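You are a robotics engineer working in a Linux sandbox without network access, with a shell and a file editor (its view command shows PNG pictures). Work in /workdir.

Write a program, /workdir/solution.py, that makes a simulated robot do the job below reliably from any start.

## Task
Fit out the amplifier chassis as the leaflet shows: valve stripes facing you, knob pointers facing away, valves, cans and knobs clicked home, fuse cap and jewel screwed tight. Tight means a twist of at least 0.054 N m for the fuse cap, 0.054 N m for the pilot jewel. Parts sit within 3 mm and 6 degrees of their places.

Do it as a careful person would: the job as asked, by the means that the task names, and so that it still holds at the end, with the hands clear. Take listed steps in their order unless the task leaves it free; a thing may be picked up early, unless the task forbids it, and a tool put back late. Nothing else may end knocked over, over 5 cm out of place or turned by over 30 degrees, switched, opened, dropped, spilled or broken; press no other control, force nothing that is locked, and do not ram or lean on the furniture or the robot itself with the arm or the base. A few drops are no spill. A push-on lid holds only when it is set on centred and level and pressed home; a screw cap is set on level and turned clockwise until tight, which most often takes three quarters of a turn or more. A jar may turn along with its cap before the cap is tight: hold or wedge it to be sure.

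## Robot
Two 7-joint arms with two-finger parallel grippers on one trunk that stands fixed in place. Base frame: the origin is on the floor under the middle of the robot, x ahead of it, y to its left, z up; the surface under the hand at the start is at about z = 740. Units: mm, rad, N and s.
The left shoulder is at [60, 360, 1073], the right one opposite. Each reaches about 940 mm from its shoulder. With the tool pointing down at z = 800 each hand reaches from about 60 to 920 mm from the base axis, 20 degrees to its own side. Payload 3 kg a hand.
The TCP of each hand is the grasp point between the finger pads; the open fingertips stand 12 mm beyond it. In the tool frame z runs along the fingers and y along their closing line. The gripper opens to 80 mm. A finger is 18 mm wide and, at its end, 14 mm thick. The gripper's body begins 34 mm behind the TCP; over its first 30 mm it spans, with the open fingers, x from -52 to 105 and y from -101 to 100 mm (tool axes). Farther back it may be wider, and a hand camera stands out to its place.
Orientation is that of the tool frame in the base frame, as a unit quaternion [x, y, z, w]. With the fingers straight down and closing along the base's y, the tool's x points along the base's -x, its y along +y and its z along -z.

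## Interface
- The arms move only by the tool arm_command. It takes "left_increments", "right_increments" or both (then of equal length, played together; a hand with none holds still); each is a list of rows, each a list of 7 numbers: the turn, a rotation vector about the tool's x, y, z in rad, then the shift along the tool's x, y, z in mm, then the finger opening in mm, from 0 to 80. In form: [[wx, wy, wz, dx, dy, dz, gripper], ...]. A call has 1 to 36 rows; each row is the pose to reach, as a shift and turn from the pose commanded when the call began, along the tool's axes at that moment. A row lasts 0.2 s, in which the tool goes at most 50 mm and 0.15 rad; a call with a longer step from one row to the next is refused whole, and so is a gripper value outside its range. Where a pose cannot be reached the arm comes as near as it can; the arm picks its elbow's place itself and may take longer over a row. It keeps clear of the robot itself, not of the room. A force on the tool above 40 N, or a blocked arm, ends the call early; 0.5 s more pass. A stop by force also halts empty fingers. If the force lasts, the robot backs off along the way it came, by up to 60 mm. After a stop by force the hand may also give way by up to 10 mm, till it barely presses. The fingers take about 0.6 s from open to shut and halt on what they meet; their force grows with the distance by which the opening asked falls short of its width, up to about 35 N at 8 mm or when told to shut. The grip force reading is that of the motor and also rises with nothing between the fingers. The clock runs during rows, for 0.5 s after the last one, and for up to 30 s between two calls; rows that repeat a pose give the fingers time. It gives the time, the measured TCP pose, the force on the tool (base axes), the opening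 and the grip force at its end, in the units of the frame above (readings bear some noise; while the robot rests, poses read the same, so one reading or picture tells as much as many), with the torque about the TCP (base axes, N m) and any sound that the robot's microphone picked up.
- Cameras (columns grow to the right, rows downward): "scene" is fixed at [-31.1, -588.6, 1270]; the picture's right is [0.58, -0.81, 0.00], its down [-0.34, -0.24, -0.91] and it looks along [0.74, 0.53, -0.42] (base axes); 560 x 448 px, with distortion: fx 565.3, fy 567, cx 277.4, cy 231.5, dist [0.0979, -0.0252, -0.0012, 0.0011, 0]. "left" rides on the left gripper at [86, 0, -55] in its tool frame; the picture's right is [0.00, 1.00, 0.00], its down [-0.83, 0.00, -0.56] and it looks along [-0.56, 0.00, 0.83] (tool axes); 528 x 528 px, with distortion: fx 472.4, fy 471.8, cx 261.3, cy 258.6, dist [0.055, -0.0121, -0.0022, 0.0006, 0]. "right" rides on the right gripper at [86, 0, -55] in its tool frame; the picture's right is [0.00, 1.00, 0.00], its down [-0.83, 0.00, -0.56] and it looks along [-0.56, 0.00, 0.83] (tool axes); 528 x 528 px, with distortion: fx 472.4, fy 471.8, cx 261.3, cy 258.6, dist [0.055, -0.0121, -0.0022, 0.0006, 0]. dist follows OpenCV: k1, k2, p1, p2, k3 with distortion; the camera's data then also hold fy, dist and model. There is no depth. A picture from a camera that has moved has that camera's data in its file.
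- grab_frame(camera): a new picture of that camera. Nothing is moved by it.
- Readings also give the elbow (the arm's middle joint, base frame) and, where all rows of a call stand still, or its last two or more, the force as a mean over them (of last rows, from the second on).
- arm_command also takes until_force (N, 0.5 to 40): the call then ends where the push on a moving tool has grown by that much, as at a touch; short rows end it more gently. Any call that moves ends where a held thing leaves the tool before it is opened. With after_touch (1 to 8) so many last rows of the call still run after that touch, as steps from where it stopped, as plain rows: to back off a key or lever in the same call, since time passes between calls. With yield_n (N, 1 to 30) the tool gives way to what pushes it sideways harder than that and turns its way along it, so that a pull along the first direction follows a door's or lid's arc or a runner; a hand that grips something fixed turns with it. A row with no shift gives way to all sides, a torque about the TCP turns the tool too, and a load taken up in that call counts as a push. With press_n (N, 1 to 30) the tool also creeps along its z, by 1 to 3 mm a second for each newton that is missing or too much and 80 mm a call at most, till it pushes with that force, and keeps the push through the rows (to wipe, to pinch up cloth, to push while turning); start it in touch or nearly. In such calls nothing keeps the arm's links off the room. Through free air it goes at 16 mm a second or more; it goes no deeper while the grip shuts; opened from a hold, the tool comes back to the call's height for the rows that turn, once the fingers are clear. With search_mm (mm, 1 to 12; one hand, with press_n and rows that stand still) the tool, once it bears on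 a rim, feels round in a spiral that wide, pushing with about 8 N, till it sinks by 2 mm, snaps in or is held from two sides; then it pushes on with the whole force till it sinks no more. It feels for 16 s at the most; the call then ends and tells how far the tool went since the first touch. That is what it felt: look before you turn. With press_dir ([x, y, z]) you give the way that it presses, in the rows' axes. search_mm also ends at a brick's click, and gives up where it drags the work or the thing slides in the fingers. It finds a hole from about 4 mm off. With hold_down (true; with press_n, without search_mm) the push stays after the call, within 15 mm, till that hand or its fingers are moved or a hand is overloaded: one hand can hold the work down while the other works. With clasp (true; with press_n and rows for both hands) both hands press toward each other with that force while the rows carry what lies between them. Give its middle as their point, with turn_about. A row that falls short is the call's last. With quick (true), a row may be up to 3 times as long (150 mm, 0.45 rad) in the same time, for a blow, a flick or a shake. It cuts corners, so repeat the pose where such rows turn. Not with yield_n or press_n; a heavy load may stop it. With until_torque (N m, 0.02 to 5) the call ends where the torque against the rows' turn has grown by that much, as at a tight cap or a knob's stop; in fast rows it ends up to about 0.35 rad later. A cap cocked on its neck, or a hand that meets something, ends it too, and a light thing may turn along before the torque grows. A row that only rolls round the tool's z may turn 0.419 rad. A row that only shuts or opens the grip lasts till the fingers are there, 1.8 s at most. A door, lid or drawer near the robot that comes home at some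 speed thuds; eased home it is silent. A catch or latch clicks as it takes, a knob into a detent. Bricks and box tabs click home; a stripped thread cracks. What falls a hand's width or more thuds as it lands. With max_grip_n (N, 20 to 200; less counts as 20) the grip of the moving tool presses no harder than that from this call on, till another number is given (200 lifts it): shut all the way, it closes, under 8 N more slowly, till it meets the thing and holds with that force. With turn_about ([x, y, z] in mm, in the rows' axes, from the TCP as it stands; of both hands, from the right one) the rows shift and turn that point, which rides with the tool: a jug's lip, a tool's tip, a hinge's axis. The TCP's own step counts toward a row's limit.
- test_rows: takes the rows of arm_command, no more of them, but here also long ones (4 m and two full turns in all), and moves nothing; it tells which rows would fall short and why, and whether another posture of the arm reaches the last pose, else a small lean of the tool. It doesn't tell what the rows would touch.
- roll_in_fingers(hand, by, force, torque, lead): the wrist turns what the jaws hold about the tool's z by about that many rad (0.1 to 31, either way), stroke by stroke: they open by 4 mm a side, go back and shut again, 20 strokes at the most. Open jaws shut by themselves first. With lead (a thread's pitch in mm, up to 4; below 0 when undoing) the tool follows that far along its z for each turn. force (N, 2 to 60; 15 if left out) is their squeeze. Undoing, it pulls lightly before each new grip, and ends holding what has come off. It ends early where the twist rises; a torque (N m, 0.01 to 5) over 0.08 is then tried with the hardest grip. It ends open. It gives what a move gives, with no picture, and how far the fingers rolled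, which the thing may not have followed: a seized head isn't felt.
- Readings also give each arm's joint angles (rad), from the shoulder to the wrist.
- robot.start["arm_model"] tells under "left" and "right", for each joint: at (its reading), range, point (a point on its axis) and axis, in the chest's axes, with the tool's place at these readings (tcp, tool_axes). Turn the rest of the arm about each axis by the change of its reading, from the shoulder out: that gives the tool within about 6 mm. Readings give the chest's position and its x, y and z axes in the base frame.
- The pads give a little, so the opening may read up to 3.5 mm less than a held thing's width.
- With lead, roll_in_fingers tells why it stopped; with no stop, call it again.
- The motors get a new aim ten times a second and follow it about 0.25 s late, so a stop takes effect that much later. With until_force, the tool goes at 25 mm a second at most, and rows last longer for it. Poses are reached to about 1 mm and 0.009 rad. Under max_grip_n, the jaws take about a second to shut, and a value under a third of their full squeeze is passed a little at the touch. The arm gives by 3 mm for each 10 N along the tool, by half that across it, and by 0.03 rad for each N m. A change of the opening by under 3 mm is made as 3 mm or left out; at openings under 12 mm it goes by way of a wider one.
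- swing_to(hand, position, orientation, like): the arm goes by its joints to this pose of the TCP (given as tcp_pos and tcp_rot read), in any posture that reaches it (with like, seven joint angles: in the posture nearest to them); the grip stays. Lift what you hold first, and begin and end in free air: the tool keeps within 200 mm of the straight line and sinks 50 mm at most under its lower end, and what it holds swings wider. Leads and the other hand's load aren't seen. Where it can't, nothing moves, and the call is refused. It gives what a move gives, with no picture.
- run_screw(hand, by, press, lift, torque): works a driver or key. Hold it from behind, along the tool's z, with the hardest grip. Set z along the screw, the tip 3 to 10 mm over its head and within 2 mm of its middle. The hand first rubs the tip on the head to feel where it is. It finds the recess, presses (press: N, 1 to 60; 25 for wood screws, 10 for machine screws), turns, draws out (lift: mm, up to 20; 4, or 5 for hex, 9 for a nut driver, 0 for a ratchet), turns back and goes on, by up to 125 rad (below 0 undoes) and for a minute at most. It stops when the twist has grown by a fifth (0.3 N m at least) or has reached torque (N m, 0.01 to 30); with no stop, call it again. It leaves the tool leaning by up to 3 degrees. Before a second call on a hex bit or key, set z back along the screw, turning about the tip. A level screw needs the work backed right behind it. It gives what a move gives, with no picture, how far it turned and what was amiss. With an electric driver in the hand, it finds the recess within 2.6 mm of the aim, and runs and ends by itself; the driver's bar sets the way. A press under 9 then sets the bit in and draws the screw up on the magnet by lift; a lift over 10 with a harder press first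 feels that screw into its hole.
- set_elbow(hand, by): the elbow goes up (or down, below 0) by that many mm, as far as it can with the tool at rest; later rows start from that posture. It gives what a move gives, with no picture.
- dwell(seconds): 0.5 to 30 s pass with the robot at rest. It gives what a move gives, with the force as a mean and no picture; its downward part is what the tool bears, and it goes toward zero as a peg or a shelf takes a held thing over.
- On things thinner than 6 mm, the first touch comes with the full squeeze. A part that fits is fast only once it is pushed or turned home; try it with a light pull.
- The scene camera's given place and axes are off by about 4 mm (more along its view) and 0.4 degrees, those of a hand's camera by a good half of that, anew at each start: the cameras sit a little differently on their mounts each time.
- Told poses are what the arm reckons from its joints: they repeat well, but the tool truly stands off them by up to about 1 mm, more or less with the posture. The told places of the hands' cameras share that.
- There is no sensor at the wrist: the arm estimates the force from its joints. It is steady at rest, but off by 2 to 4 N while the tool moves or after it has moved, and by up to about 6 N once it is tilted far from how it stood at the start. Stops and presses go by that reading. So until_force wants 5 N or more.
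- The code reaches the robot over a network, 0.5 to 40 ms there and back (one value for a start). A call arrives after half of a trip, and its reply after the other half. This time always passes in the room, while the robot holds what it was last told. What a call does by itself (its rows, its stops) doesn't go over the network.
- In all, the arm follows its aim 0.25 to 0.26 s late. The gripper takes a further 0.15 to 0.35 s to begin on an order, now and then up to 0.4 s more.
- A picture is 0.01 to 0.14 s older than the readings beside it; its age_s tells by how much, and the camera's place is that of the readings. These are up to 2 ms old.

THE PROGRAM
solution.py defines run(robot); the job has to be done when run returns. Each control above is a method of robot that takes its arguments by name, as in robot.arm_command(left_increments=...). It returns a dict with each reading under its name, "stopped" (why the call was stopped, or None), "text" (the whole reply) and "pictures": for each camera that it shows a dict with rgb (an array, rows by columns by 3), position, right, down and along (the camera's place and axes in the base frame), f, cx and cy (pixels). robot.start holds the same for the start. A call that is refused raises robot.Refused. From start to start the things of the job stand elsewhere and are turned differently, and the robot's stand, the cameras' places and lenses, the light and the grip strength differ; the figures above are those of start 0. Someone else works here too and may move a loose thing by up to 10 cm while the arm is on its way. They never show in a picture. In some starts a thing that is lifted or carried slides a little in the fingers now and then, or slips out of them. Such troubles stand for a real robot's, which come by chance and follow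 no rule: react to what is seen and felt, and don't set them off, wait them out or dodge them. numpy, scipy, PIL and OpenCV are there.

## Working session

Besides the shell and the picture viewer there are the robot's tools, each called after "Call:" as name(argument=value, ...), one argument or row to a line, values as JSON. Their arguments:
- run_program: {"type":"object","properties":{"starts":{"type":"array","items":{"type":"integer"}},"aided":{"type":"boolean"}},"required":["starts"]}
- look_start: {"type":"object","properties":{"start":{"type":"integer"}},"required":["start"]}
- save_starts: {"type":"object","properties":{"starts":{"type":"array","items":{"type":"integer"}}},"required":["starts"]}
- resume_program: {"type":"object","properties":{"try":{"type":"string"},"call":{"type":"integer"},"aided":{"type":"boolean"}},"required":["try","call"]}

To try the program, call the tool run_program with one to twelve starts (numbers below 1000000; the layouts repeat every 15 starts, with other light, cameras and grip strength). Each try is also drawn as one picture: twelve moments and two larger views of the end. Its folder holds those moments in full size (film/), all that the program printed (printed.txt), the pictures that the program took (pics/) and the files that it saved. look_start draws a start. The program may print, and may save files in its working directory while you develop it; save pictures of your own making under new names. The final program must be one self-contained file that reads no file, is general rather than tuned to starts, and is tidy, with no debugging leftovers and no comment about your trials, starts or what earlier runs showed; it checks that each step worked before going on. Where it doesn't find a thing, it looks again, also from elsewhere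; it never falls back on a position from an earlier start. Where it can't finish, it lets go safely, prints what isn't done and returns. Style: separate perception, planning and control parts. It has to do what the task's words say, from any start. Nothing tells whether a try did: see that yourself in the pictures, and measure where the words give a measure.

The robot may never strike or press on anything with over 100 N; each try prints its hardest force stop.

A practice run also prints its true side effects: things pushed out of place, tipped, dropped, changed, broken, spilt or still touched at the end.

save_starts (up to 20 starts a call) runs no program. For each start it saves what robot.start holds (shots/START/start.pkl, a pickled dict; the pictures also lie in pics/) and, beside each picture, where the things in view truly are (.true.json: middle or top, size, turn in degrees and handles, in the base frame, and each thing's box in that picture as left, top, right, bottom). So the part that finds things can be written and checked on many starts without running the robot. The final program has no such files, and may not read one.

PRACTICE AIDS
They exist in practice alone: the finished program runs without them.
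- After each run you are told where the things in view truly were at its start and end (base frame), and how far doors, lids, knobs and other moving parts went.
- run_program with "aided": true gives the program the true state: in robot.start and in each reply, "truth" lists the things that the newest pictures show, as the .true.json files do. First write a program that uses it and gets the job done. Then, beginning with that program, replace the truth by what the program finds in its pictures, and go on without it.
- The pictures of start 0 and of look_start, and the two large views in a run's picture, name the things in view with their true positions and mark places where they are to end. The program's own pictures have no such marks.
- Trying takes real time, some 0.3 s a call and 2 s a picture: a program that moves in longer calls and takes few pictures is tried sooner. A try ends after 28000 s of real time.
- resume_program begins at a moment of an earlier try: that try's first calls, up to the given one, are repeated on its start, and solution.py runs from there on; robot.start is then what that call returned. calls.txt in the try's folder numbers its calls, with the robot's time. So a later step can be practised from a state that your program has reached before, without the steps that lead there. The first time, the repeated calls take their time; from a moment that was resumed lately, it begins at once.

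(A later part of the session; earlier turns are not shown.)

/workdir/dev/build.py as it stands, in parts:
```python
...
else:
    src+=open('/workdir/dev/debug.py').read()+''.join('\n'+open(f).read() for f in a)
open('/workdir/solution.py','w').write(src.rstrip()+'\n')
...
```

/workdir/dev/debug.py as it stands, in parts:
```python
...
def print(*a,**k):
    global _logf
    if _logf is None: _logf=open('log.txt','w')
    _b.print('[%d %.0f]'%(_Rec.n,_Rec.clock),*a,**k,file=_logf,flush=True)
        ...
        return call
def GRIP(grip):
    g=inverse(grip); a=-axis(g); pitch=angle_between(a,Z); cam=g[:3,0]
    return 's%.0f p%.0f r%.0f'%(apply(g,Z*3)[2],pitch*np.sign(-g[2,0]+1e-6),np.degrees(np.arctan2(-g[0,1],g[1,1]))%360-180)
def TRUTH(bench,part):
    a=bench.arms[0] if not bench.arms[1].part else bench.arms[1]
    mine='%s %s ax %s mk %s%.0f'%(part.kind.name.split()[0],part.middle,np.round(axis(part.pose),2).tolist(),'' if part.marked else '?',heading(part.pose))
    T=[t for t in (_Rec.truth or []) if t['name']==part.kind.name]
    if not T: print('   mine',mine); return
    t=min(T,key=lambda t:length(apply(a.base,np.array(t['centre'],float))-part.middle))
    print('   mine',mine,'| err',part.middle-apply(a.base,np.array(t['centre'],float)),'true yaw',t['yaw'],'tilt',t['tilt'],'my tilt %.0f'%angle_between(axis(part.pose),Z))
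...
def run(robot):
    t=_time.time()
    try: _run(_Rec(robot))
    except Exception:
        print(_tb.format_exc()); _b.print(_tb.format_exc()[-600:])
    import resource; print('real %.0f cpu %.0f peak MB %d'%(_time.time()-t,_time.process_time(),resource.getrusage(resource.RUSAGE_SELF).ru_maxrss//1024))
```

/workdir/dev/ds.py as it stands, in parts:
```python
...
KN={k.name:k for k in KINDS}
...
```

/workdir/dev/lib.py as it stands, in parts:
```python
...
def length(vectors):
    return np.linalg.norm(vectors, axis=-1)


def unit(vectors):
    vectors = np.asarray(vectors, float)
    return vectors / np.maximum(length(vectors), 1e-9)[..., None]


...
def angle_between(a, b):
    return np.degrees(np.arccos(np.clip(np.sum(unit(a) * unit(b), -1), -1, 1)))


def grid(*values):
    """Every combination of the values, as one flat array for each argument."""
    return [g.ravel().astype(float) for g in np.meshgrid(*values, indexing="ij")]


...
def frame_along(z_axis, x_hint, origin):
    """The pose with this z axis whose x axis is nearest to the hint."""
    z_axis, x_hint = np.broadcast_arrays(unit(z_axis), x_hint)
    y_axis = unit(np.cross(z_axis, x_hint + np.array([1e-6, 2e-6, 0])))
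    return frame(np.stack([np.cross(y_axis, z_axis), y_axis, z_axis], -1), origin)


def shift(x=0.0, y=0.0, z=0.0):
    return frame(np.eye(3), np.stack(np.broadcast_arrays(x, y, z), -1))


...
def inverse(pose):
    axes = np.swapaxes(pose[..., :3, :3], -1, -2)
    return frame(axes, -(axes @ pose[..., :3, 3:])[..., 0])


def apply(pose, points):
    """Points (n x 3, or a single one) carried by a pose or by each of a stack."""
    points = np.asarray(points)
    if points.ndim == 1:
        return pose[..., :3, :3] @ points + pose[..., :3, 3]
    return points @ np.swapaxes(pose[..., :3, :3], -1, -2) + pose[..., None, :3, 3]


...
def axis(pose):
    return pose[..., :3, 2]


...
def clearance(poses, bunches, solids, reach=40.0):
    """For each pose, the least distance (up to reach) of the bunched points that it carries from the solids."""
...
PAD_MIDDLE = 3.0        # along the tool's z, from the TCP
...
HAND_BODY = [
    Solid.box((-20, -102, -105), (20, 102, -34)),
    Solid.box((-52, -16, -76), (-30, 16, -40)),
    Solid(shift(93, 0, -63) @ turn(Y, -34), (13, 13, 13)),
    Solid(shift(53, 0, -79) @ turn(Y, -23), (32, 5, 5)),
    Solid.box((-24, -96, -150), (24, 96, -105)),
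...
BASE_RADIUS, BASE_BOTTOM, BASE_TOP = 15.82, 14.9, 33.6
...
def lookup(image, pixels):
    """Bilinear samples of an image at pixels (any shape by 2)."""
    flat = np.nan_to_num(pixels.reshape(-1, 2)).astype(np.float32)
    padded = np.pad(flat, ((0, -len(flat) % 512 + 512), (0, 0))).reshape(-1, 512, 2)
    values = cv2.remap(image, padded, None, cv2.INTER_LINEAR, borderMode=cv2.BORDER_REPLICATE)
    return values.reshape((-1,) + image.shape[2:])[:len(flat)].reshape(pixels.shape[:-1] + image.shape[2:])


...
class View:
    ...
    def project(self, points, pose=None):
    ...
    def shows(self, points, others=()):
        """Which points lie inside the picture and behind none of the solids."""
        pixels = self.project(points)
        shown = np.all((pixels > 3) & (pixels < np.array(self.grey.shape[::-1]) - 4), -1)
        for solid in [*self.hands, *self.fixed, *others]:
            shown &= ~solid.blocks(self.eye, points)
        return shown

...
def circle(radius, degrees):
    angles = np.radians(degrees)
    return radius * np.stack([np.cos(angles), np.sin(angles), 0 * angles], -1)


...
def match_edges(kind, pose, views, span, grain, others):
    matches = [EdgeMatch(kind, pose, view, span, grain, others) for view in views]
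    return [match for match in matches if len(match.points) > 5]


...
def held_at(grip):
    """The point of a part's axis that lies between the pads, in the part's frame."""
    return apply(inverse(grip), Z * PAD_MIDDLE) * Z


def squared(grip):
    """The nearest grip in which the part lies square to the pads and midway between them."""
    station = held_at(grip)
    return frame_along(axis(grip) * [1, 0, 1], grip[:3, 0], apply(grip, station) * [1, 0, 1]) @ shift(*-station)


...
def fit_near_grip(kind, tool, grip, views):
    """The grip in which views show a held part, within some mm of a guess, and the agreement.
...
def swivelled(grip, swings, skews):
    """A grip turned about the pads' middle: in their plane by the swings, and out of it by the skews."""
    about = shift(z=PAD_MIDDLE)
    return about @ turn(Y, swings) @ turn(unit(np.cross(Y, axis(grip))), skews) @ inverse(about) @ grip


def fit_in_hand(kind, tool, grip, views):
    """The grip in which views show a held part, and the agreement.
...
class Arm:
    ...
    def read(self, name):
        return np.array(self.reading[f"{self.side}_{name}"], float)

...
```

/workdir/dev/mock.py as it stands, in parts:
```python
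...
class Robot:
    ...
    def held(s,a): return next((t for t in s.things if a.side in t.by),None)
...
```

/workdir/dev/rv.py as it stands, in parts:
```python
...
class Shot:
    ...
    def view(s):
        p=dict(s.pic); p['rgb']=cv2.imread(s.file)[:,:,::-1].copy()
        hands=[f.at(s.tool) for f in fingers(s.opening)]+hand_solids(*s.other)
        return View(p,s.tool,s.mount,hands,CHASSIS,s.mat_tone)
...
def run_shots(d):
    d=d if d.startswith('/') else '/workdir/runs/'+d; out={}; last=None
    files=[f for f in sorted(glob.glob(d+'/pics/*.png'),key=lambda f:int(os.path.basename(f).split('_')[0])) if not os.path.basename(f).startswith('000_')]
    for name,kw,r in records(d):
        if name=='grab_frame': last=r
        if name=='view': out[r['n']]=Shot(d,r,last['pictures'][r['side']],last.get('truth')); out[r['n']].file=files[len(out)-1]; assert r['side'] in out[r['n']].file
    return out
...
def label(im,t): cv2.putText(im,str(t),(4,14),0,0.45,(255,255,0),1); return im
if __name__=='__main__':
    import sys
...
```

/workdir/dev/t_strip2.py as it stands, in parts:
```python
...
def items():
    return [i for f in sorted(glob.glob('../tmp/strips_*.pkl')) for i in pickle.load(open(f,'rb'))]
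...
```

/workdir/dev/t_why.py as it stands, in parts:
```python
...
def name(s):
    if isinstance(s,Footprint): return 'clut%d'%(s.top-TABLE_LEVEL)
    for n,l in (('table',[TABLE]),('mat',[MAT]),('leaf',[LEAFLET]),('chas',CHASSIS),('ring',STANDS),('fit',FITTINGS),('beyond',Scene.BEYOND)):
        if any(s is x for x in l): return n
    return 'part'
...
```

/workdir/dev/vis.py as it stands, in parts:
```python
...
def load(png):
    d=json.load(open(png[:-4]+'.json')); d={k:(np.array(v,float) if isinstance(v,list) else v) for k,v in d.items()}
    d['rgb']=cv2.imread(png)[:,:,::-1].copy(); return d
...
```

View /workdir/tmp/m.png

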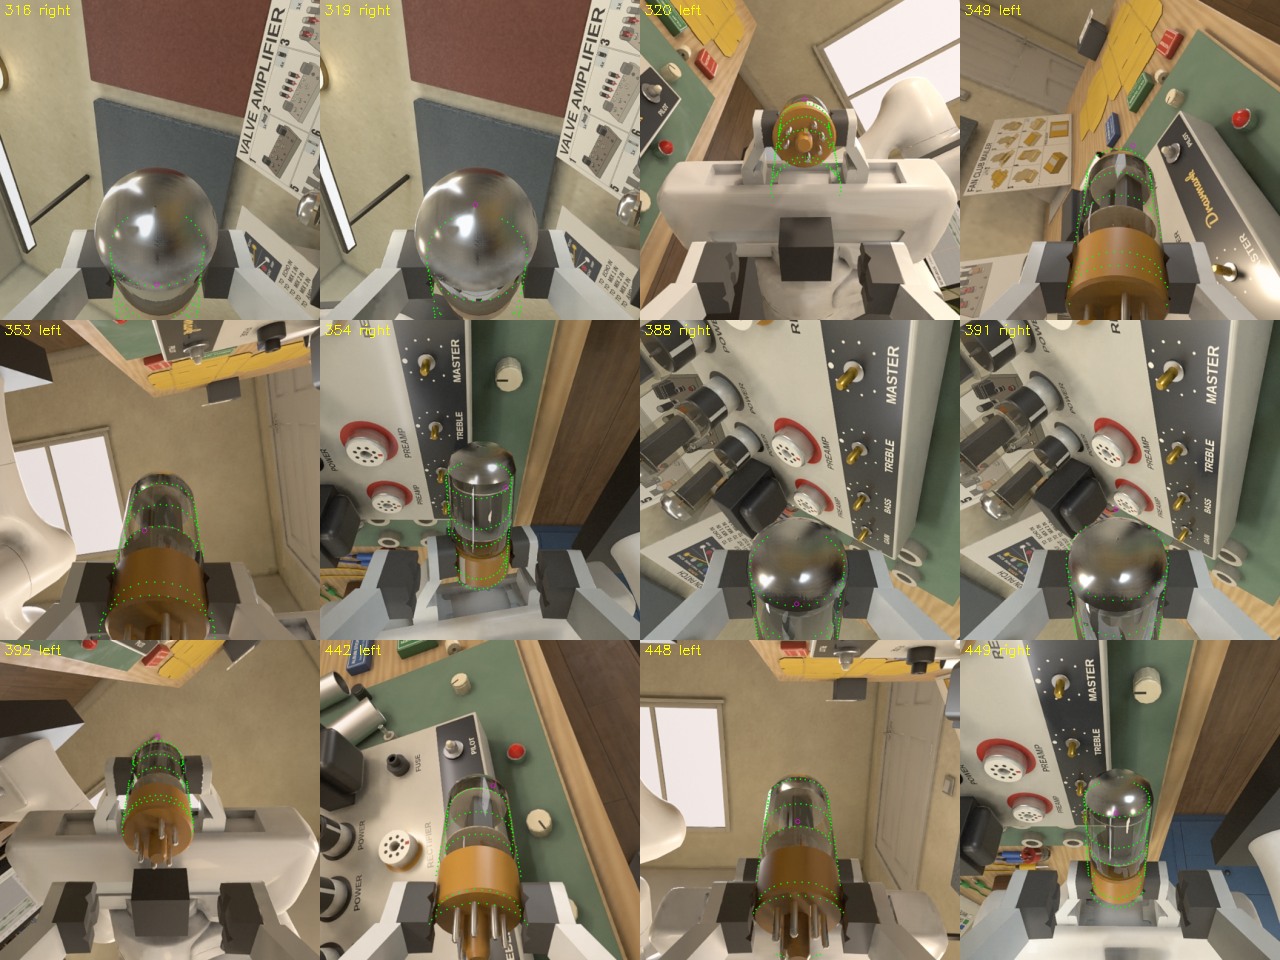

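```bash
cd /workdir/dev; cat > t_gs.py <<'E'
import glob,re,collections,numpy as np
st=collections.defaultdict(list)
for f in sorted(glob.glob('/workdir/runs/01[6-9]*/log.txt')):
    kind=None
    for l in open(f):
        m=re.search(r'===== (\w+ \w+)',l)
        if m: kind=m.group(1)
        m=re.search(r'^\[(\d+) \d+\] grip (\w+) (\d) agree ([\d.]+) moved \[(.*)\] ([\d.]+) deg',l)
        if m and not ('133' in f and kind.startswith('rect')): st[kind,m.group(3)].append((float(m.group(4)),f.split('/')[3],int(m.group(1)),float(m.group(6))))
for k,v in sorted(st.items()):
    a=np.array([x[0] for x in v]); print(k,len(a),np.percentile(a,[0,2,5,10,25,50,90]).round(2), 'jumps>12:',sum(x[3]>12 for x in v))
import pickle; pickle.dump(dict(st),open('/workdir/tmp/gs.pkl','wb'))
E
python3 t_gs.py; cat src/10_geometry.py | sed -n 1,203p | grep -n "def \|class " 
```

```text
9:def length(vectors):
13:def unit(vectors):
18:def wrap(degrees):
22:def angle_between(a, b):
26:def grid(*values):
31:def rotation(vectors):
37:def rotation_vector(poses):
43:def frame(axes, origin):
50:def frame_along(z_axis, x_hint, origin):
57:def shift(x=0.0, y=0.0, z=0.0):
61:def turn(axis, degrees):
65:def nudge(six):
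71:def inverse(pose):
76:def apply(pose, points):
84:def origin(pose):
88:def axis(pose):
92:def heading(pose):
96:def gap(a, b):
102:def blend(a, b, fractions):
108:class Solid:
111:    def __init__(self, pose, half, cylinder=False):
117:    def box(cls, low, high):
122:    def rod(cls, radius, bottom, top, x=0.0, y=0.0):
125:    def at(self, pose):
128:    def distance(self, points):
137:    def blocks(self, eye, points):
152:    def surface(self, spacing):
166:def bunched(points, size=24):
175:def nearby(solids, middles, halves):
182:def cloud_clearance(clouds, solids, reach):
190:def clearance(poses, bunches, solids, reach=40.0):Traceback (most recent call last):
  File "/workdir/dev/t_gs.py", line 10, in <module>
    for k,v in sorted(st.items()):
               ~~~~~~^^^^^^^^^^^^
TypeError: '<' not supported between instances of 'str' and 'NoneType'
```

```bash
cd /workdir/dev; sed -i 's/kind=None/kind="none"/' t_gs.py; python3 t_gs.py; ls ../runs | cut -c1-3 | uniq -c | tail -8
```

```text
('fuse cap', '1') 156 [0.44 0.52 0.53 0.54 0.56 0.58 0.63] jumps>12: 0
('mains fuse', '1') 87 [0.3  0.33 0.35 0.39 0.41 0.45 0.54] jumps>12: 2
('mains fuse', '2') 12 [0.41 0.41 0.42 0.43 0.45 0.47 0.56] jumps>12: 3
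('none', '1') 62 [0.29 0.35 0.36 0.4  0.44 0.5  0.58] jumps>12: 1
('pilot jewel', '1') 34 [0.53 0.56 0.59 0.59 0.6  0.64 0.68] jumps>12: 0
('pointer knob', '1') 232 [0.18 0.32 0.44 0.47 0.5  0.53 0.59] jumps>12: 0
('power valve', '1') 287 [0.32 0.43 0.48 0.51 0.55 0.59 0.64] jumps>12: 1
('power valve', '2') 262 [0.33 0.36 0.38 0.4  0.45 0.49 0.54] jumps>12: 9
('preamp valve', '1') 160 [0.53 0.55 0.56 0.57 0.59 0.62 0.71] jumps>12: 0
('preamp valve', '2') 116 [0.39 0.43 0.44 0.47 0.51 0.55 0.6 ] jumps>12: 2
('rectifier valve', '1') 65 [0.42 0.44 0.47 0.5  0.55 0.59 0.64] jumps>12: 0
('rectifier valve', '2') 40 [0.4  0.4  0.4  0.41 0.45 0.5  0.55] jumps>12: 0
('screening can', '1') 119 [0.46 0.46 0.48 0.5  0.52 0.56 0.62] jumps>12: 0
('screening can', '2') 46 [0.32 0.33 0.38 0.41 0.45 0.53 0.61] jumps>12: 0
     12 012
      6 013
     10 014
     10 015
     10 016
     10 017
      1 018
     10 019
```

```bash
cd /workdir/dev; cat > t_gs2.py <<'E'
from rv import *
import sys,time,pickle
def surplus(kind,tool,grip,agreement,views):
    return (agreement-0.27)*sum(m.expected.sum() for m in match_edges(kind,tool@grip,views,0.7,0.14,()))
def everywhere(kind,tool,grip,views):
    swing,station=grid(np.arange(0,360,15),np.arange(7,kind.length-4,11))
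    base=frame_along(X,Y,Z*PAD_MIDDLE)
    guesses=swivelled(squared(grip),swing,0*swing)@shift(z=held_at(grip)[2]-station)
    ok=clearance(guesses,kind.points,HAND_BODY[:4],10)>-6
    fits=[fit_near_grip(kind,tool,g,views) for g in guesses[ok]]
    return sorted([(surplus(kind,tool,g,a,views),a,g) for g,a in fits],key=lambda f:-f[0]),ok.sum()
def case(run,n,two):
    S=run_shots(run); s=S[n-1 if two else n]
    views=[s.view()]+([S[n].view()] if two else [])
    k=KN[s.held[0][1]]; g=s.held[0][2]; tool=s.held[0][3]
    g0,a0=fit_in_hand(k,tool,g,views); s0=surplus(k,tool,g0,a0,views)
    t=time.process_time(); F,c=everywhere(k,tool,g,views); t=time.process_time()-t
    far=[f for f in F if angle_between(axis(f[2]),axis(g0))>12 or length(apply(f[2],k.middle)-apply(g0,k.middle))>10]
    print(run[-3:],n,k.name[:5],len(views),'local %.2f %5.1f %-14s'%(a0,s0,GRIP(g0)),'| other %.2f %5.1f %-14s'%(far[0][1],far[0][0],GRIP(far[0][2])),'| best %.2f %5.1f %-14s'%(F[0][1],F[0][0],GRIP(F[0][2])),c,'%.0fs'%t,flush=True)
src=open('debug.py').read(); exec(src[src.index('def GRIP'):src.index('def TRUTH')])
if __name__=='__main__':
  if sys.argv[1]=='133':
    for n,two in ((283,0),(288,1),(294,1),(300,1),(306,1),(316,0),(320,1),(349,0),(354,1),(388,0),(392,1),(442,0),(449,1)): case('019_start133',n,two)
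  else:
    st=pickle.load(open('/workdir/tmp/gs.pkl','rb'))
    cases=sorted((r,n,c=='2') for (k,c),v in st.items() if 'valve' in k or 'can' in k for a,r,n,j in v if a<(0.48 if c=='1' else 0.40))
    print(len(cases))
    for r,n,two in cases[int(sys.argv[1])::int(sys.argv[2])]:
        case(r,n,two)
E
export OMP_NUM_THREADS=1; (timeout 550 python3 t_gs2.py 0 2 > ../tmp/gs_a.txt 2>&1 &) ; timeout 500 python3 t_gs2.py 133; cat ../tmp/gs_a.txt
```

```text
133 283 recti 1 local 0.43   3.5 s42 p-61 r0    | other 0.39  12.5 s74 p5 r0      | best 0.39  12.5 s74 p5 r0      148 5s
133 288 recti 2 local 0.29   2.0 s38 p-59 r0    | other 0.39  26.0 s15 p-161 r0   | best 0.39  26.0 s15 p-161 r0   147 8s
133 294 recti 2 local 0.37  14.1 s50 p-45 r-24  | other 0.40  25.1 s76 p9 r-24    | best 0.40  25.1 s76 p9 r-24    147 9s
133 300 recti 2 local 0.34  15.5 s57 p0 r-24    | other 0.42  32.3 s14 p-159 r-24 | best 0.42  32.3 s14 p-159 r-24 149 11s
133 306 recti 2 local 0.34  16.3 s59 p1 r3      | other 0.33  13.8 s70 p7 r3      | best 0.35  17.4 s61 p4 r3      149 8s
133 316 recti 1 local 0.31   2.7 s26 p93 r0     | other 0.46  20.2 s50 p115 r0    | best 0.46  20.2 s50 p115 r0    148 5s
133 320 recti 2 local 0.34   5.6 s47 p125 r-179 | other 0.41  25.6 s50 p113 r-179 | best 0.41  25.6 s50 p113 r-179 147 9s
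133 349 recti 1 local 0.43  16.7 s62 p-8 r25    | other 0.47  21.7 s29 p175 r25   | best 0.47  21.7 s29 p175 r25   148 5s
133 354 recti 2 local 0.38  25.6 s65 p-3 r-147  | other 0.48  42.8 s26 p177 r-147 | best 0.48  42.8 s26 p177 r-147 147 8s
133 388 recti 1 local 0.44  13.9 s32 p91 r0     | other 0.48  13.6 s70 p-37 r0    | best 0.42  15.0 s31 p103 r0    148 6s
133 392 recti 2 local 0.41  27.3 s32 p102 r-179 | other 0.48  33.7 s67 p-88 r-179 | best 0.48  33.7 s67 p-88 r-179 148 7s
133 442 recti 1 local 0.46  19.9 s74 p5 r25     | other 0.53  28.9 s13 p-175 r25  | best 0.53  28.9 s13 p-175 r25  148 6s
133 449 recti 2 local 0.37  23.3 s77 p4 r-180   | other 0.39  22.8 s18 p-178 r-180 | best 0.39  22.8 s18 p-178 r-180 146 7s
48
122 62 power 1 local 0.46   6.3 s17 p72 r180   | other 0.41   8.3 s3 p-41 r180   | best 0.41   8.3 s3 p-41 r180   154 5s
122 191 power 1 local 0.44   4.3 s87 p-90 r-23  | other 0.41  10.6 s25 p104 r-23  | best 0.41  10.6 s25 p104 r-23  155 6s
122 258 power 2 local 0.37  19.9 s19 p-70 r8    | other 0.31   7.0 s8 p-67 r8     | best 0.31   8.4 s20 p-68 r8    155 9s
122 270 power 2 local 0.36  18.2 s19 p-75 r-58  | other 0.32   7.2 s40 p-62 r-58  | best 0.32   7.2 s40 p-62 r-58  152 8s
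122 285 power 2 local 0.33   9.0 s83 p-91 r90   | other 0.43  11.8 s7 p-57 r90    | best 0.43  11.8 s7 p-57 r90    156 8s
123 245 recti 1 local 0.44   4.9 s72 p-90 r-111 | other 0.34   6.6 s31 p-76 r-111 | best 0.34   6.6 s31 p-76 r-111 148 6s
124 268 recti 1 local 0.47  23.1 s12 p-117 r-114 | other 0.47   9.3 s52 p114 r-114 | best 0.39  13.4 s12 p-118 r-114 149 7s
125 116 power 2 local 0.39  14.5 s52 p-108 r-0  | other 0.34  14.4 s52 p72 r-0    | best 0.42  18.9 s52 p-107 r-0  154 9s
125 181 power 2 local 0.37  13.8 s52 p-107 r-75 | other 0.36  18.4 s9 p-107 r-75  | best 0.36  18.4 s9 p-107 r-75  154 11s
125 216 power 2 local 0.39  18.2 s25 p89 r90    | other 0.33   9.3 s27 p101 r90   | best 0.38  16.0 s25 p88 r90    152 8s
125 341 power 2 local 0.38  15.3 s62 p-105 r-49 | other 0.33  13.2 s53 p83 r-49   | best 0.33  13.2 s53 p83 r-49   152 10s
```

```bash
cd /workdir/dev; pkill -f t_gs2.py; cat src/36_marks.py; cat > t_gs3.py <<'E'
# tones on the base and on the glass of held valves
from rv import *
import collections
def pts(kind,pose,view,lo,hi,r):
    eye=apply(inverse(pose),view.eye); b=np.degrees(np.arctan2(eye[1],eye[0]))
    h,a=grid(np.linspace(lo,hi,5),np.arange(-50,51,12.5))
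    P=circle(r,b+a)+h[:,None]*Z
    ok=np.sum(unit(eye-P)*circle(1,b+a),1)>0.3
    P=apply(pose,P); return P[ok&view.shows(P)]
st=collections.defaultdict(list)
for d in sorted(glob.glob('/workdir/runs/019*')):
    if '133' in d: continue
    S=run_shots(d)
    for n,s in list(S.items())[::2]:
        if not s.held or 'valve' not in s.held[0][1]: continue
        k=KN[s.held[0][1]]; pose=s.held[0][3]@s.held[0][2]; v=s.view()
        for name,(lo,hi,r) in dict(base=(18,31,15.8),top=(k.length-31,k.length-18,15),dome=(k.length-12,k.length-6,13)).items():
            P=pts(k,pose,v,lo,hi,r)
            if len(P)>10: st[k.name,name].append(np.median(lookup(v.tones,v.project(P)),0)-v.mat_tone)
    run_shots.cache_clear()
np.set_printoptions(precision=2,suppress=True)
for k,v in sorted(st.items()): print(k,len(v),*np.percentile(v,[2,15,50,85,98],axis=0).T)
E
OMP_NUM_THREADS=1 python3 t_gs3.py
```

```text
# =============================================================================
# Perception: stripes, pointers and what else lies on the table
# =============================================================================

AZIMUTHS = np.arange(360.0)
STRIPE_RADIUS = 16.2


def bump_middle(profile, peak, half_width):
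    """The middle of the bump that a profile over AZIMUTHS has round an index."""
    near = np.arange(-half_width, half_width + 1)
    bump = profile[(peak + near) % len(profile)]
    bump = np.maximum(bump - (bump.max() + max(bump[0], bump[-1])) / 2, 0) + 1e-9
    return peak + (near @ bump) / bump.sum()


def find_stripe(pose, view):
    """The azimuth of a valve's stripe (or None), how squarely it is seen, and which azimuths were examined.

    The stripe is told from a glint by its two sharp edges."""
    heights = np.linspace(BASE_BOTTOM + 3.5, BASE_TOP - 3.5, 9)
    points = apply(pose, (circle(STRIPE_RADIUS, AZIMUTHS) + heights[:, None, None] * Z).reshape(-1, 3)).reshape(9, -1, 3)
    sight = unit(apply(inverse(pose), view.eye) - circle(STRIPE_RADIUS, AZIMUTHS) - Z * heights[4])
    across = np.hypot(sight[:, 0], sight[:, 1])
    facing = np.sum(sight * circle(1, AZIMUTHS), 1) / across * (across > 0.25)
    shown = view.shows(points) & (facing > 0.15)
    examined = ndimage.minimum_filter1d((shown.sum(0) >= 4).astype(int), 25, mode="wrap") * (facing > 0.4) > 0
    white = np.log(lookup(view.rgb[..., 2], view.project(points)) + 12)
    shown = ndimage.minimum_filter1d(shown.astype(int), 5, axis=1, mode="wrap")
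    rise = np.sum((np.roll(white, -2, 1) - np.roll(white, 2, 1)) * shown, 0) / np.maximum(shown.sum(0), 1)
    sharp = rise - (np.roll(rise, 4) + np.roll(rise, -4)) / 2
    opens, shuts = (ndimage.maximum_filter1d(np.minimum(sign * rise, sign * sharp), 3, mode="wrap") for sign in (1, -1))
    merit = np.minimum(np.roll(opens, 6), np.roll(shuts, -6)) * examined
    peak = int(round(bump_middle(merit, merit.argmax(), 5))) % len(AZIMUTHS)
    LOG.append((merit.max(), peak, facing[peak]))  #D
    if merit.max() < 0.24:
        return None, 0.0, examined
    return wrap((bump_middle(rise, peak - 6, 5) + bump_middle(-rise, peak + 6, 5)) / 2), facing[peak], examined


def bar_direction(top, view, azimuth):
    """The direction in which a dark bar runs from near the middle of a face, given roughly."""
    along, across, aside = np.linspace(2.5, 9.5, 15), np.linspace(-2.4, 2.4, 33), 0.0
    for _ in range(3):
        points = apply(top @ turn(Z, azimuth), np.stack(grid(along, across + aside, [0]), -1)).reshape(15, 33, 3)
        grey, shown = lookup(view.rgb, view.project(points)).mean(2), view.shows(points).all(1)
        if shown.sum() < 10:
            break
        dark = np.clip(1 - grey / np.linspace(grey[:, 0], grey[:, -1], 33, axis=1).clip(1), 0, 1)
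        dark = np.clip(dark / (dark.max(1, keepdims=True) + 1e-6), 0.2, 0.8) - 0.2 + 1e-6
        slope, offset = np.polyfit(along[shown], (dark @ across / dark.sum(1))[shown], 1)
        azimuth, aside = azimuth + np.degrees(np.arctan(slope)), aside + offset
    return azimuth


def find_pointer(pose, view):
    """The azimuth of a knob's pointer (or None), how squarely it is seen, and which azimuths were examined."""
    radii = np.linspace(3.5, 9.0, 8)
    points = apply(pose, (circle(1, AZIMUTHS) * radii[:, None, None] + Z * KNOB.length).reshape(-1, 3)).reshape(8, -1, 3)
    facing = axis(pose) @ unit(view.eye - points[0, 0])
    shown = view.shows(points) & (facing > 0.3)
    examined = shown.sum(0) >= 4
    if not examined.any():
        return None, 0.0, examined
    grey = lookup(view.grey, view.project(points))
    dark = np.sum((np.median(grey[shown]) - grey) * shown, 0) / np.maximum(shown.sum(0), 1) * examined
    merit = dark - np.maximum(np.roll(dark, 20), np.roll(dark, -20))
    LOG.append((merit.max(), merit.argmax(), facing))  #D
    if merit.max() < 0.2:
        return None, 0.0, examined
    return wrap(bar_direction(pose @ shift(z=KNOB.length), view, bump_middle(dark, merit.argmax(), 20))), facing, examined
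LOG=[]  #D


def is_reversed(kind, pose, views):
    """Whether the end that is taken for the top of a knob or a cap looks more hollow than the other."""
    rings = np.concatenate([circle(radius, AZIMUTHS[::15]) for radius in ((1.6, 7.0) if kind is KNOB else (3.0, 8.3))])
    hollowness = [[], []]
    for end, view in itertools.product((0, 1), views):
        points = apply(pose, rings + end * kind.length * Z)
        if (2 * end - 1) * axis(pose) @ unit(view.eye - points[0]) > 0.28 and view.shows(points).all():
            bore, face = lookup(view.grey, view.project(points)).reshape(2, -1)
            hollowness[end].append(np.percentile(face, 40) - np.percentile(bore, 70))
    bottom, top = (max(seen, default=0.15) for seen in hollowness)
    return top > bottom + 0.1


def holder_is_empty(view):
    """Whether the black bore of the fuse holder is to be seen, which a fuse in it would hide."""
    mouth, collar = (lookup(view.grey, view.project(apply(shift(*FUSE_HOLDER, height), circle(radius, AZIMUTHS[::20]))))
                     for radius, height in ((1.0, 19), (8.0, 11)))
    return mouth.min() < np.median(collar) - 0.9


PLAN_STEP, PLAN_CORNER, PLAN_SHAPE = 2.0, np.array([TABLE_EDGE, -640.0]), (270, 640)


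class Footprint:
    """An obstacle given by its outline on the plan of the table, and one height for all of it."""

    def __init__(self, mask, top):
        self.field = (depth_inside(~mask) - depth_inside(mask)).astype(np.float32)
        outline = PLAN_CORNER + PLAN_STEP * np.argwhere(mask)
        self.top, self.bounds = top, np.array([[*outline.min(0) - 3, TABLE_LEVEL], [*outline.max(0) + 3, top]])

    def distance(self, points):
        beside = lookup(self.field, ((points[..., :2] - PLAN_CORNER) / PLAN_STEP)[..., ::-1]) - PLAN_STEP / 2
        above = points[..., 2] - self.top
        return np.hypot(np.maximum(beside, 0), np.maximum(above, 0)) + np.minimum(np.maximum(beside, above), 0)


def depth_inside(mask):
    return PLAN_STEP * cv2.distanceTransform(mask.astype(np.uint8), cv2.DIST_L2, cv2.DIST_MASK_PRECISE)


class Clutter:
    """Whatever hides the table or the mat and is not a known part; the wider a thing, the taller it is taken to be."""

    HEIGHTS = ((2.5, 9), (5.5, 15), (12, 19), (24, 55))     # half a width, and the height that goes with it

    def __init__(self):
        cells = np.stack(grid(*map(np.arange, PLAN_SHAPE), [0]), -1).reshape(*PLAN_SHAPE, 3) * PLAN_STEP + [*PLAN_CORNER, 0]
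        self.levels = ground_level(cells)
        self.points = cells + (self.levels[..., None] + 7) * Z
        self.by_mat = MAT.distance(self.points) < 20
        self.in_light = (CHASSIS[0].distance(self.points) > 24) & (self.points[..., 0] > TABLE_EDGE + 20)
        self.taken, self.footprints = np.zeros(PLAN_SHAPE, bool), []

    def update(self, colours, parts):
        """Renews the places that the views show: each is taken unless one of the steepest views sees the ground there."""
        steep, bare = [], []
        for colour in colours:
            pixels = colour.view.project(self.points)
            steep.append(lookup((~colour.known).astype(np.float32), pixels) * unit(colour.view.eye - self.points)[..., 2])
            wood, mat = (lookup(blur(like / (like + 0.03), 1.0), pixels) for like in (colour.wood, colour.mat))
            bare.append(wood + mat * self.by_mat > 0.5)
        steepest = np.max(steep, 0)
        taken = ~np.any(np.array(bare) & (steep > steepest - 0.15), 0) & self.in_light
        self.taken = np.where(steepest > 0.7, taken, self.taken)
        for part in parts:
            self.taken[self.taken] = np.min([solid.distance(self.points[self.taken] + 4 * Z) for solid in part.solids()], 0) > 0
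        labels = ndimage.label(ndimage.binary_fill_holes(ndimage.binary_closing(self.taken)))[0]
        depth = depth_inside((labels > 0) & (np.bincount(labels.ravel())[labels] > 40))
        cores = [((depth > radius) & (self.levels == level), radius, level + height)
                 for level in (TABLE_LEVEL, MAT_LEVEL) for radius, height in self.HEIGHTS]
        self.footprints = [Footprint(depth_inside(~core) <= radius, top) for core, radius, top in cores if core.any()]
('power valve', 'base') 152 [-1.33 -1.17 -0.94 -0.56 -0.31] [0.19 0.23 0.25 0.28 0.3 ] [-0.14 -0.11 -0.05  0.02  0.14]
('power valve', 'dome') 129 [-0.73 -0.31 -0.08  0.15  0.3 ] [0.23 0.25 0.26 0.27 0.31] [-0.12 -0.09 -0.06 -0.01  0.02]
('power valve', 'top') 129 [-0.89 -0.67 -0.42 -0.2   0.15] [0.23 0.24 0.26 0.28 0.3 ] [-0.11 -0.07 -0.03  0.01  0.09]
('preamp valve', 'base') 76 [-0.98 -0.86 -0.62 -0.3   0.13] [0.45 0.71 1.07 1.24 1.41] [-0.11 -0.04  0.05  0.13  0.19]
('preamp valve', 'dome') 69 [-0.42 -0.26 -0.06  0.12  0.23] [0.24 0.24 0.26 0.27 0.28] [-0.12 -0.1  -0.07 -0.03  0.  ]
('preamp valve', 'top') 69 [-0.78 -0.6  -0.38 -0.13  0.09] [0.24 0.26 0.28 0.29 0.32] [-0.07 -0.04 -0.01  0.04  0.08]
('rectifier valve', 'base') 24 [-0.65 -0.51 -0.28  0.04  0.23] [0.41 0.53 0.58 0.61 0.61] [0.11 0.41 0.7  0.81 0.85]
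('rectifier valve', 'dome') 23 [-0.59 -0.22 -0.11  0.03  0.22] [0.22 0.25 0.25 0.27 0.28] [-0.13 -0.1  -0.08 -0.03  0.  ]
('rectifier valve', 'top') 23 [-0.86 -0.55 -0.43 -0.15 -0.  ] [0.23 0.24 0.26 0.27 0.29] [-0.13 -0.06 -0.03  0.01  0.06]
```

```bash
cd /workdir/dev; python3 - <<'E'
s=open('t_gs2.py').read()
s=s.replace('''def surplus(kind,tool,grip,agreement,views):
    return (agreement-0.27)*sum(m.expected.sum() for m in match_edges(kind,tool@grip,views,0.7,0.14,()))
''','''TINTS={"dark":(0,-0.55,-0.2),"red":(1,0.55,0.15),"orange":(2,0.35,0.12)}
def paint(kind,pose,view):
    channel,limit,spread=TINTS[kind.paint[0][3]]
    eye=apply(inverse(pose),view.eye); heights,angles=grid(np.linspace(0.1,0.9,5),np.arange(0,360,15))
    out=[]
    for low,high,radius in ((BASE_BOTTOM,BASE_TOP,BASE_RADIUS),(kind.length-16,kind.length-5,13)):
        P=circle(radius,angles)+(low+heights*(high-low))[:,None]*Z
        facing=np.maximum(np.sum(unit(eye-P)*circle(1,angles),1),0)*view.shows(apply(pose,P))
        like=np.clip((lookup(view.tones,view.project(apply(pose,P)))[:,channel]-view.mat_tone[channel]-limit)/spread,-1,1)
        out.append((facing,like))
    return (out[0][0]@out[0][1]-out[1][0]@np.maximum(out[1][1],0))/38
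def surplus(kind,tool,grip,agreement,views):
    return (agreement-0.27)*sum(m.expected.sum() for m in match_edges(kind,tool@grip,views,0.7,0.14,()))+25*sum(paint(kind,tool@grip,v) for v in views)
''').replace("if 'valve' in k or 'can' in k","if 'valve' in k")
open('t_gs2.py','w').write(s)
E
export OMP_NUM_THREADS=1; (timeout 550 python3 t_gs2.py 0 1 > ../tmp/gs_a.txt 2>&1 &) ; timeout 500 python3 t_gs2.py 133; sleep 200; cat ../tmp/gs_a.txt
```

```text
133 283 recti 1 local 0.43   3.5 s42 p-61 r0    | other 0.36  23.5 s18 p-168 r0   | best 0.36  23.5 s18 p-168 r0   148 7s
133 288 recti 2 local 0.29   2.4 s38 p-59 r0    | other 0.39  51.9 s15 p-161 r0   | best 0.39  51.9 s15 p-161 r0   147 8s
133 294 recti 2 local 0.37  12.6 s50 p-45 r-24  | other 0.34  34.5 s16 p-158 r-24 | best 0.34  34.5 s16 p-158 r-24 147 9s
133 300 recti 2 local 0.34  -4.6 s57 p0 r-24    | other 0.41  49.0 s15 p-158 r-24 | best 0.41  49.0 s15 p-158 r-24 149 9s
133 306 recti 2 local 0.34 -15.5 s59 p1 r3      | other 0.32   8.0 s17 p-166 r3   | best 0.32   8.0 s17 p-166 r3   149 9s
133 316 recti 1 local 0.31  -3.7 s26 p93 r0     | other 0.46  18.9 s50 p115 r0    | best 0.46  18.9 s50 p115 r0    148 6s
133 320 recti 2 local 0.34   5.6 s47 p125 r-179 | other 0.40  23.3 s42 p-70 r-179 | best 0.40  23.3 s42 p-70 r-179 147 10s
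133 349 recti 1 local 0.43  -7.0 s62 p-8 r25    | other 0.47  26.6 s29 p175 r25   | best 0.47  26.6 s29 p175 r25   148 5s
133 354 recti 2 local 0.38 -25.8 s65 p-3 r-147  | other 0.48  60.7 s26 p177 r-147 | best 0.48  60.7 s26 p177 r-147 147 8s
133 388 recti 1 local 0.44   4.1 s32 p91 r0     | other 0.53  12.9 s40 p-40 r0    | best 0.53  12.9 s40 p-40 r0    148 6s
133 392 recti 2 local 0.41  14.0 s32 p102 r-179 | other 0.48  43.3 s67 p-88 r-179 | best 0.48  43.3 s67 p-88 r-179 148 10s
133 442 recti 1 local 0.46  -4.4 s74 p5 r25     | other 0.53  37.8 s13 p-175 r25  | best 0.53  37.8 s13 p-175 r25  148 7s
133 449 recti 2 local 0.37 -22.7 s77 p4 r-180   | other 0.39  41.0 s18 p-178 r-180 | best 0.39  41.0 s18 p-178 r-180 146 7s
40
122 62 power 1 local 0.46   9.9 s17 p72 r180   | other 0.22  10.0 s28 p64 r180   | best 0.22  10.0 s28 p64 r180   154 6s
122 67 power 2 local 0.36  14.0 s16 p74 r180   | other 0.32  16.2 s29 p74 r180   | best 0.32  16.2 s29 p74 r180   152 8s
122 191 power 1 local 0.44   0.5 s87 p-90 r-23  | other 0.41   9.3 s25 p104 r-23  | best 0.41   9.3 s25 p104 r-23  155 6s
122 253 power 1 local 0.32  -1.3 s21 p-82 r8    | other 0.31   2.9 s86 p107 r8    | best 0.31   2.9 s86 p107 r8    153 6s
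122 258 power 2 local 0.37  29.5 s19 p-70 r8    | other 0.26   8.1 s16 p-96 r8    | best 0.31  20.0 s20 p-68 r8    155 9s
122 264 power 2 local 0.33  10.4 s22 p-77 r-53  | other 0.30   8.7 s19 p-66 r-53  | best 0.30   8.7 s19 p-66 r-53  155 9s
122 270 power 2 local 0.36  24.9 s19 p-75 r-58  | other 0.31  10.7 s27 p-64 r-58  | best 0.31  10.7 s27 p-64 r-58  152 8s
122 280 power 1 local 0.42   4.5 s86 p-87 r90   | other 0.42  10.6 s25 p117 r90   | best 0.42  10.6 s25 p117 r90   155 6s
122 285 power 2 local 0.33  10.4 s83 p-91 r90   | other 0.43  11.7 s7 p-57 r90    | best 0.35  14.4 s90 p-89 r90   156 8s
123 109 power 1 local 0.45   8.5 s47 p-110 r-0  | other 0.56  16.1 s18 p80 r-0    | best 0.56  16.1 s18 p80 r-0    154 6s
123 245 recti 1 local 0.44   4.9 s72 p-90 r-111 | other 0.40   5.6 s46 p-43 r-111 | best 0.40   5.6 s46 p-43 r-111 148 7s
124 61 power 1 local 0.46  31.3 s51 p78 r175   | other 0.35  26.5 s4 p-127 r175  | best 0.47  31.8 s51 p78 r175   155 7s
124 268 recti 1 local 0.47  40.6 s12 p-117 r-114 | other 0.34  25.6 s15 p-133 r-114 | best 0.39  31.6 s12 p-118 r-114 149 7s
125 116 power 2 local 0.39  18.5 s52 p-108 r-0  | other 0.31   9.8 s42 p-107 r-0  | best 0.42  22.4 s52 p-107 r-0  154 8s
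125 122 power 2 local 0.39  21.4 s51 p-106 r-48 | other 0.30  13.0 s40 p-89 r-48  | best 0.39  21.5 s51 p-106 r-48 154 8s
125 181 power 2 local 0.37  19.6 s52 p-107 r-75 | other 0.36  12.1 s30 p-107 r-75 | best 0.40  23.5 s51 p-106 r-75 154 9s
125 210 power 2 local 0.36  15.4 s25 p88 r90    | other 0.26  10.1 s13 p-93 r90   | best 0.36  15.1 s22 p89 r90    156 9s
125 216 power 2 local 0.39  20.6 s25 p89 r90    | other 0.28  16.1 s13 p-97 r90   | best 0.38  18.5 s25 p88 r90    152 11s
125 334 power 2 local 0.36  16.7 s60 p-108 r0   | other 0.33   6.2 s65 p-121 r0   | best 0.42  25.1 s64 p-106 r0   153 13s
125 341 power 2 local 0.38  13.1 s62 p-105 r-49 | other 0.33   9.1 s19 p-118 r-49 | best 0.34  10.5 s59 p-107 r-49 152 13s
125 345 power 2 local 0.36   6.0 s58 p-106 r-74 | other 0.29   0.0 s48 p-120 r-74 | best 0.38   6.0 s61 p-105 r-74 155 9s
125 352 power 2 local 0.38   7.0 s69 p-130 r-54 | other 0.33  11.7 s49 p-108 r-54 | best 0.33  11.7 s49 p-108 r-54 154 10s
125 364 power 2 local 0.38   9.1 s69 p-130 r-54 | other 0.33   7.9 s58 p-106 r-54 | best 0.33   7.9 s58 p-106 r-54 154 9s
128 303 power 1 local 0.43  21.1 s86 p90 r84    | other 0.53  14.0 s5 p90 r84     | best 0.42  20.1 s86 p92 r84    155 6s
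130 180 power 1 local 0.47  29.9 s51 p79 r-167  | other 0.34  22.7 s3 p-115 r-167 | best 0.47  30.3 s51 p79 r-167  154 7s
131 216 power 1 local 0.43  17.0 s23 p89 r170   | other 0.32  19.7 s26 p64 r170   | best 0.32  19.7 s26 p64 r170   155 5s
132 415 recti 1 local 0.47  24.6 s71 p-0 r0     | other 0.38  13.4 s51 p-10 r0    | best 0.48  25.0 s71 p-1 r0     148 5s
133 124 power 1 local 0.40  13.3 s25 p93 r-0    | other 0.42  24.3 s4 p-88 r-0    | best 0.42  24.3 s4 p-88 r-0    155 6s
133 213 power 1 local 0.45   4.9 s104 p-57 r-117 | other 0.37   9.8 s11 p-79 r-117 | best 0.37   9.8 s11 p-79 r-117 154 5s
133 218 power 2 local 0.35  -0.5 s85 p-85 r-117 | other 0.35  14.2 s30 p-70 r-117 | best 0.39  16.4 s91 p-90 r-117 153 7s
136 193 power 2 local 0.37  15.5 s24 p76 r170   | other 0.32   4.3 s4 p83 r170    | best 0.35  13.0 s25 p75 r170   155 8s
```

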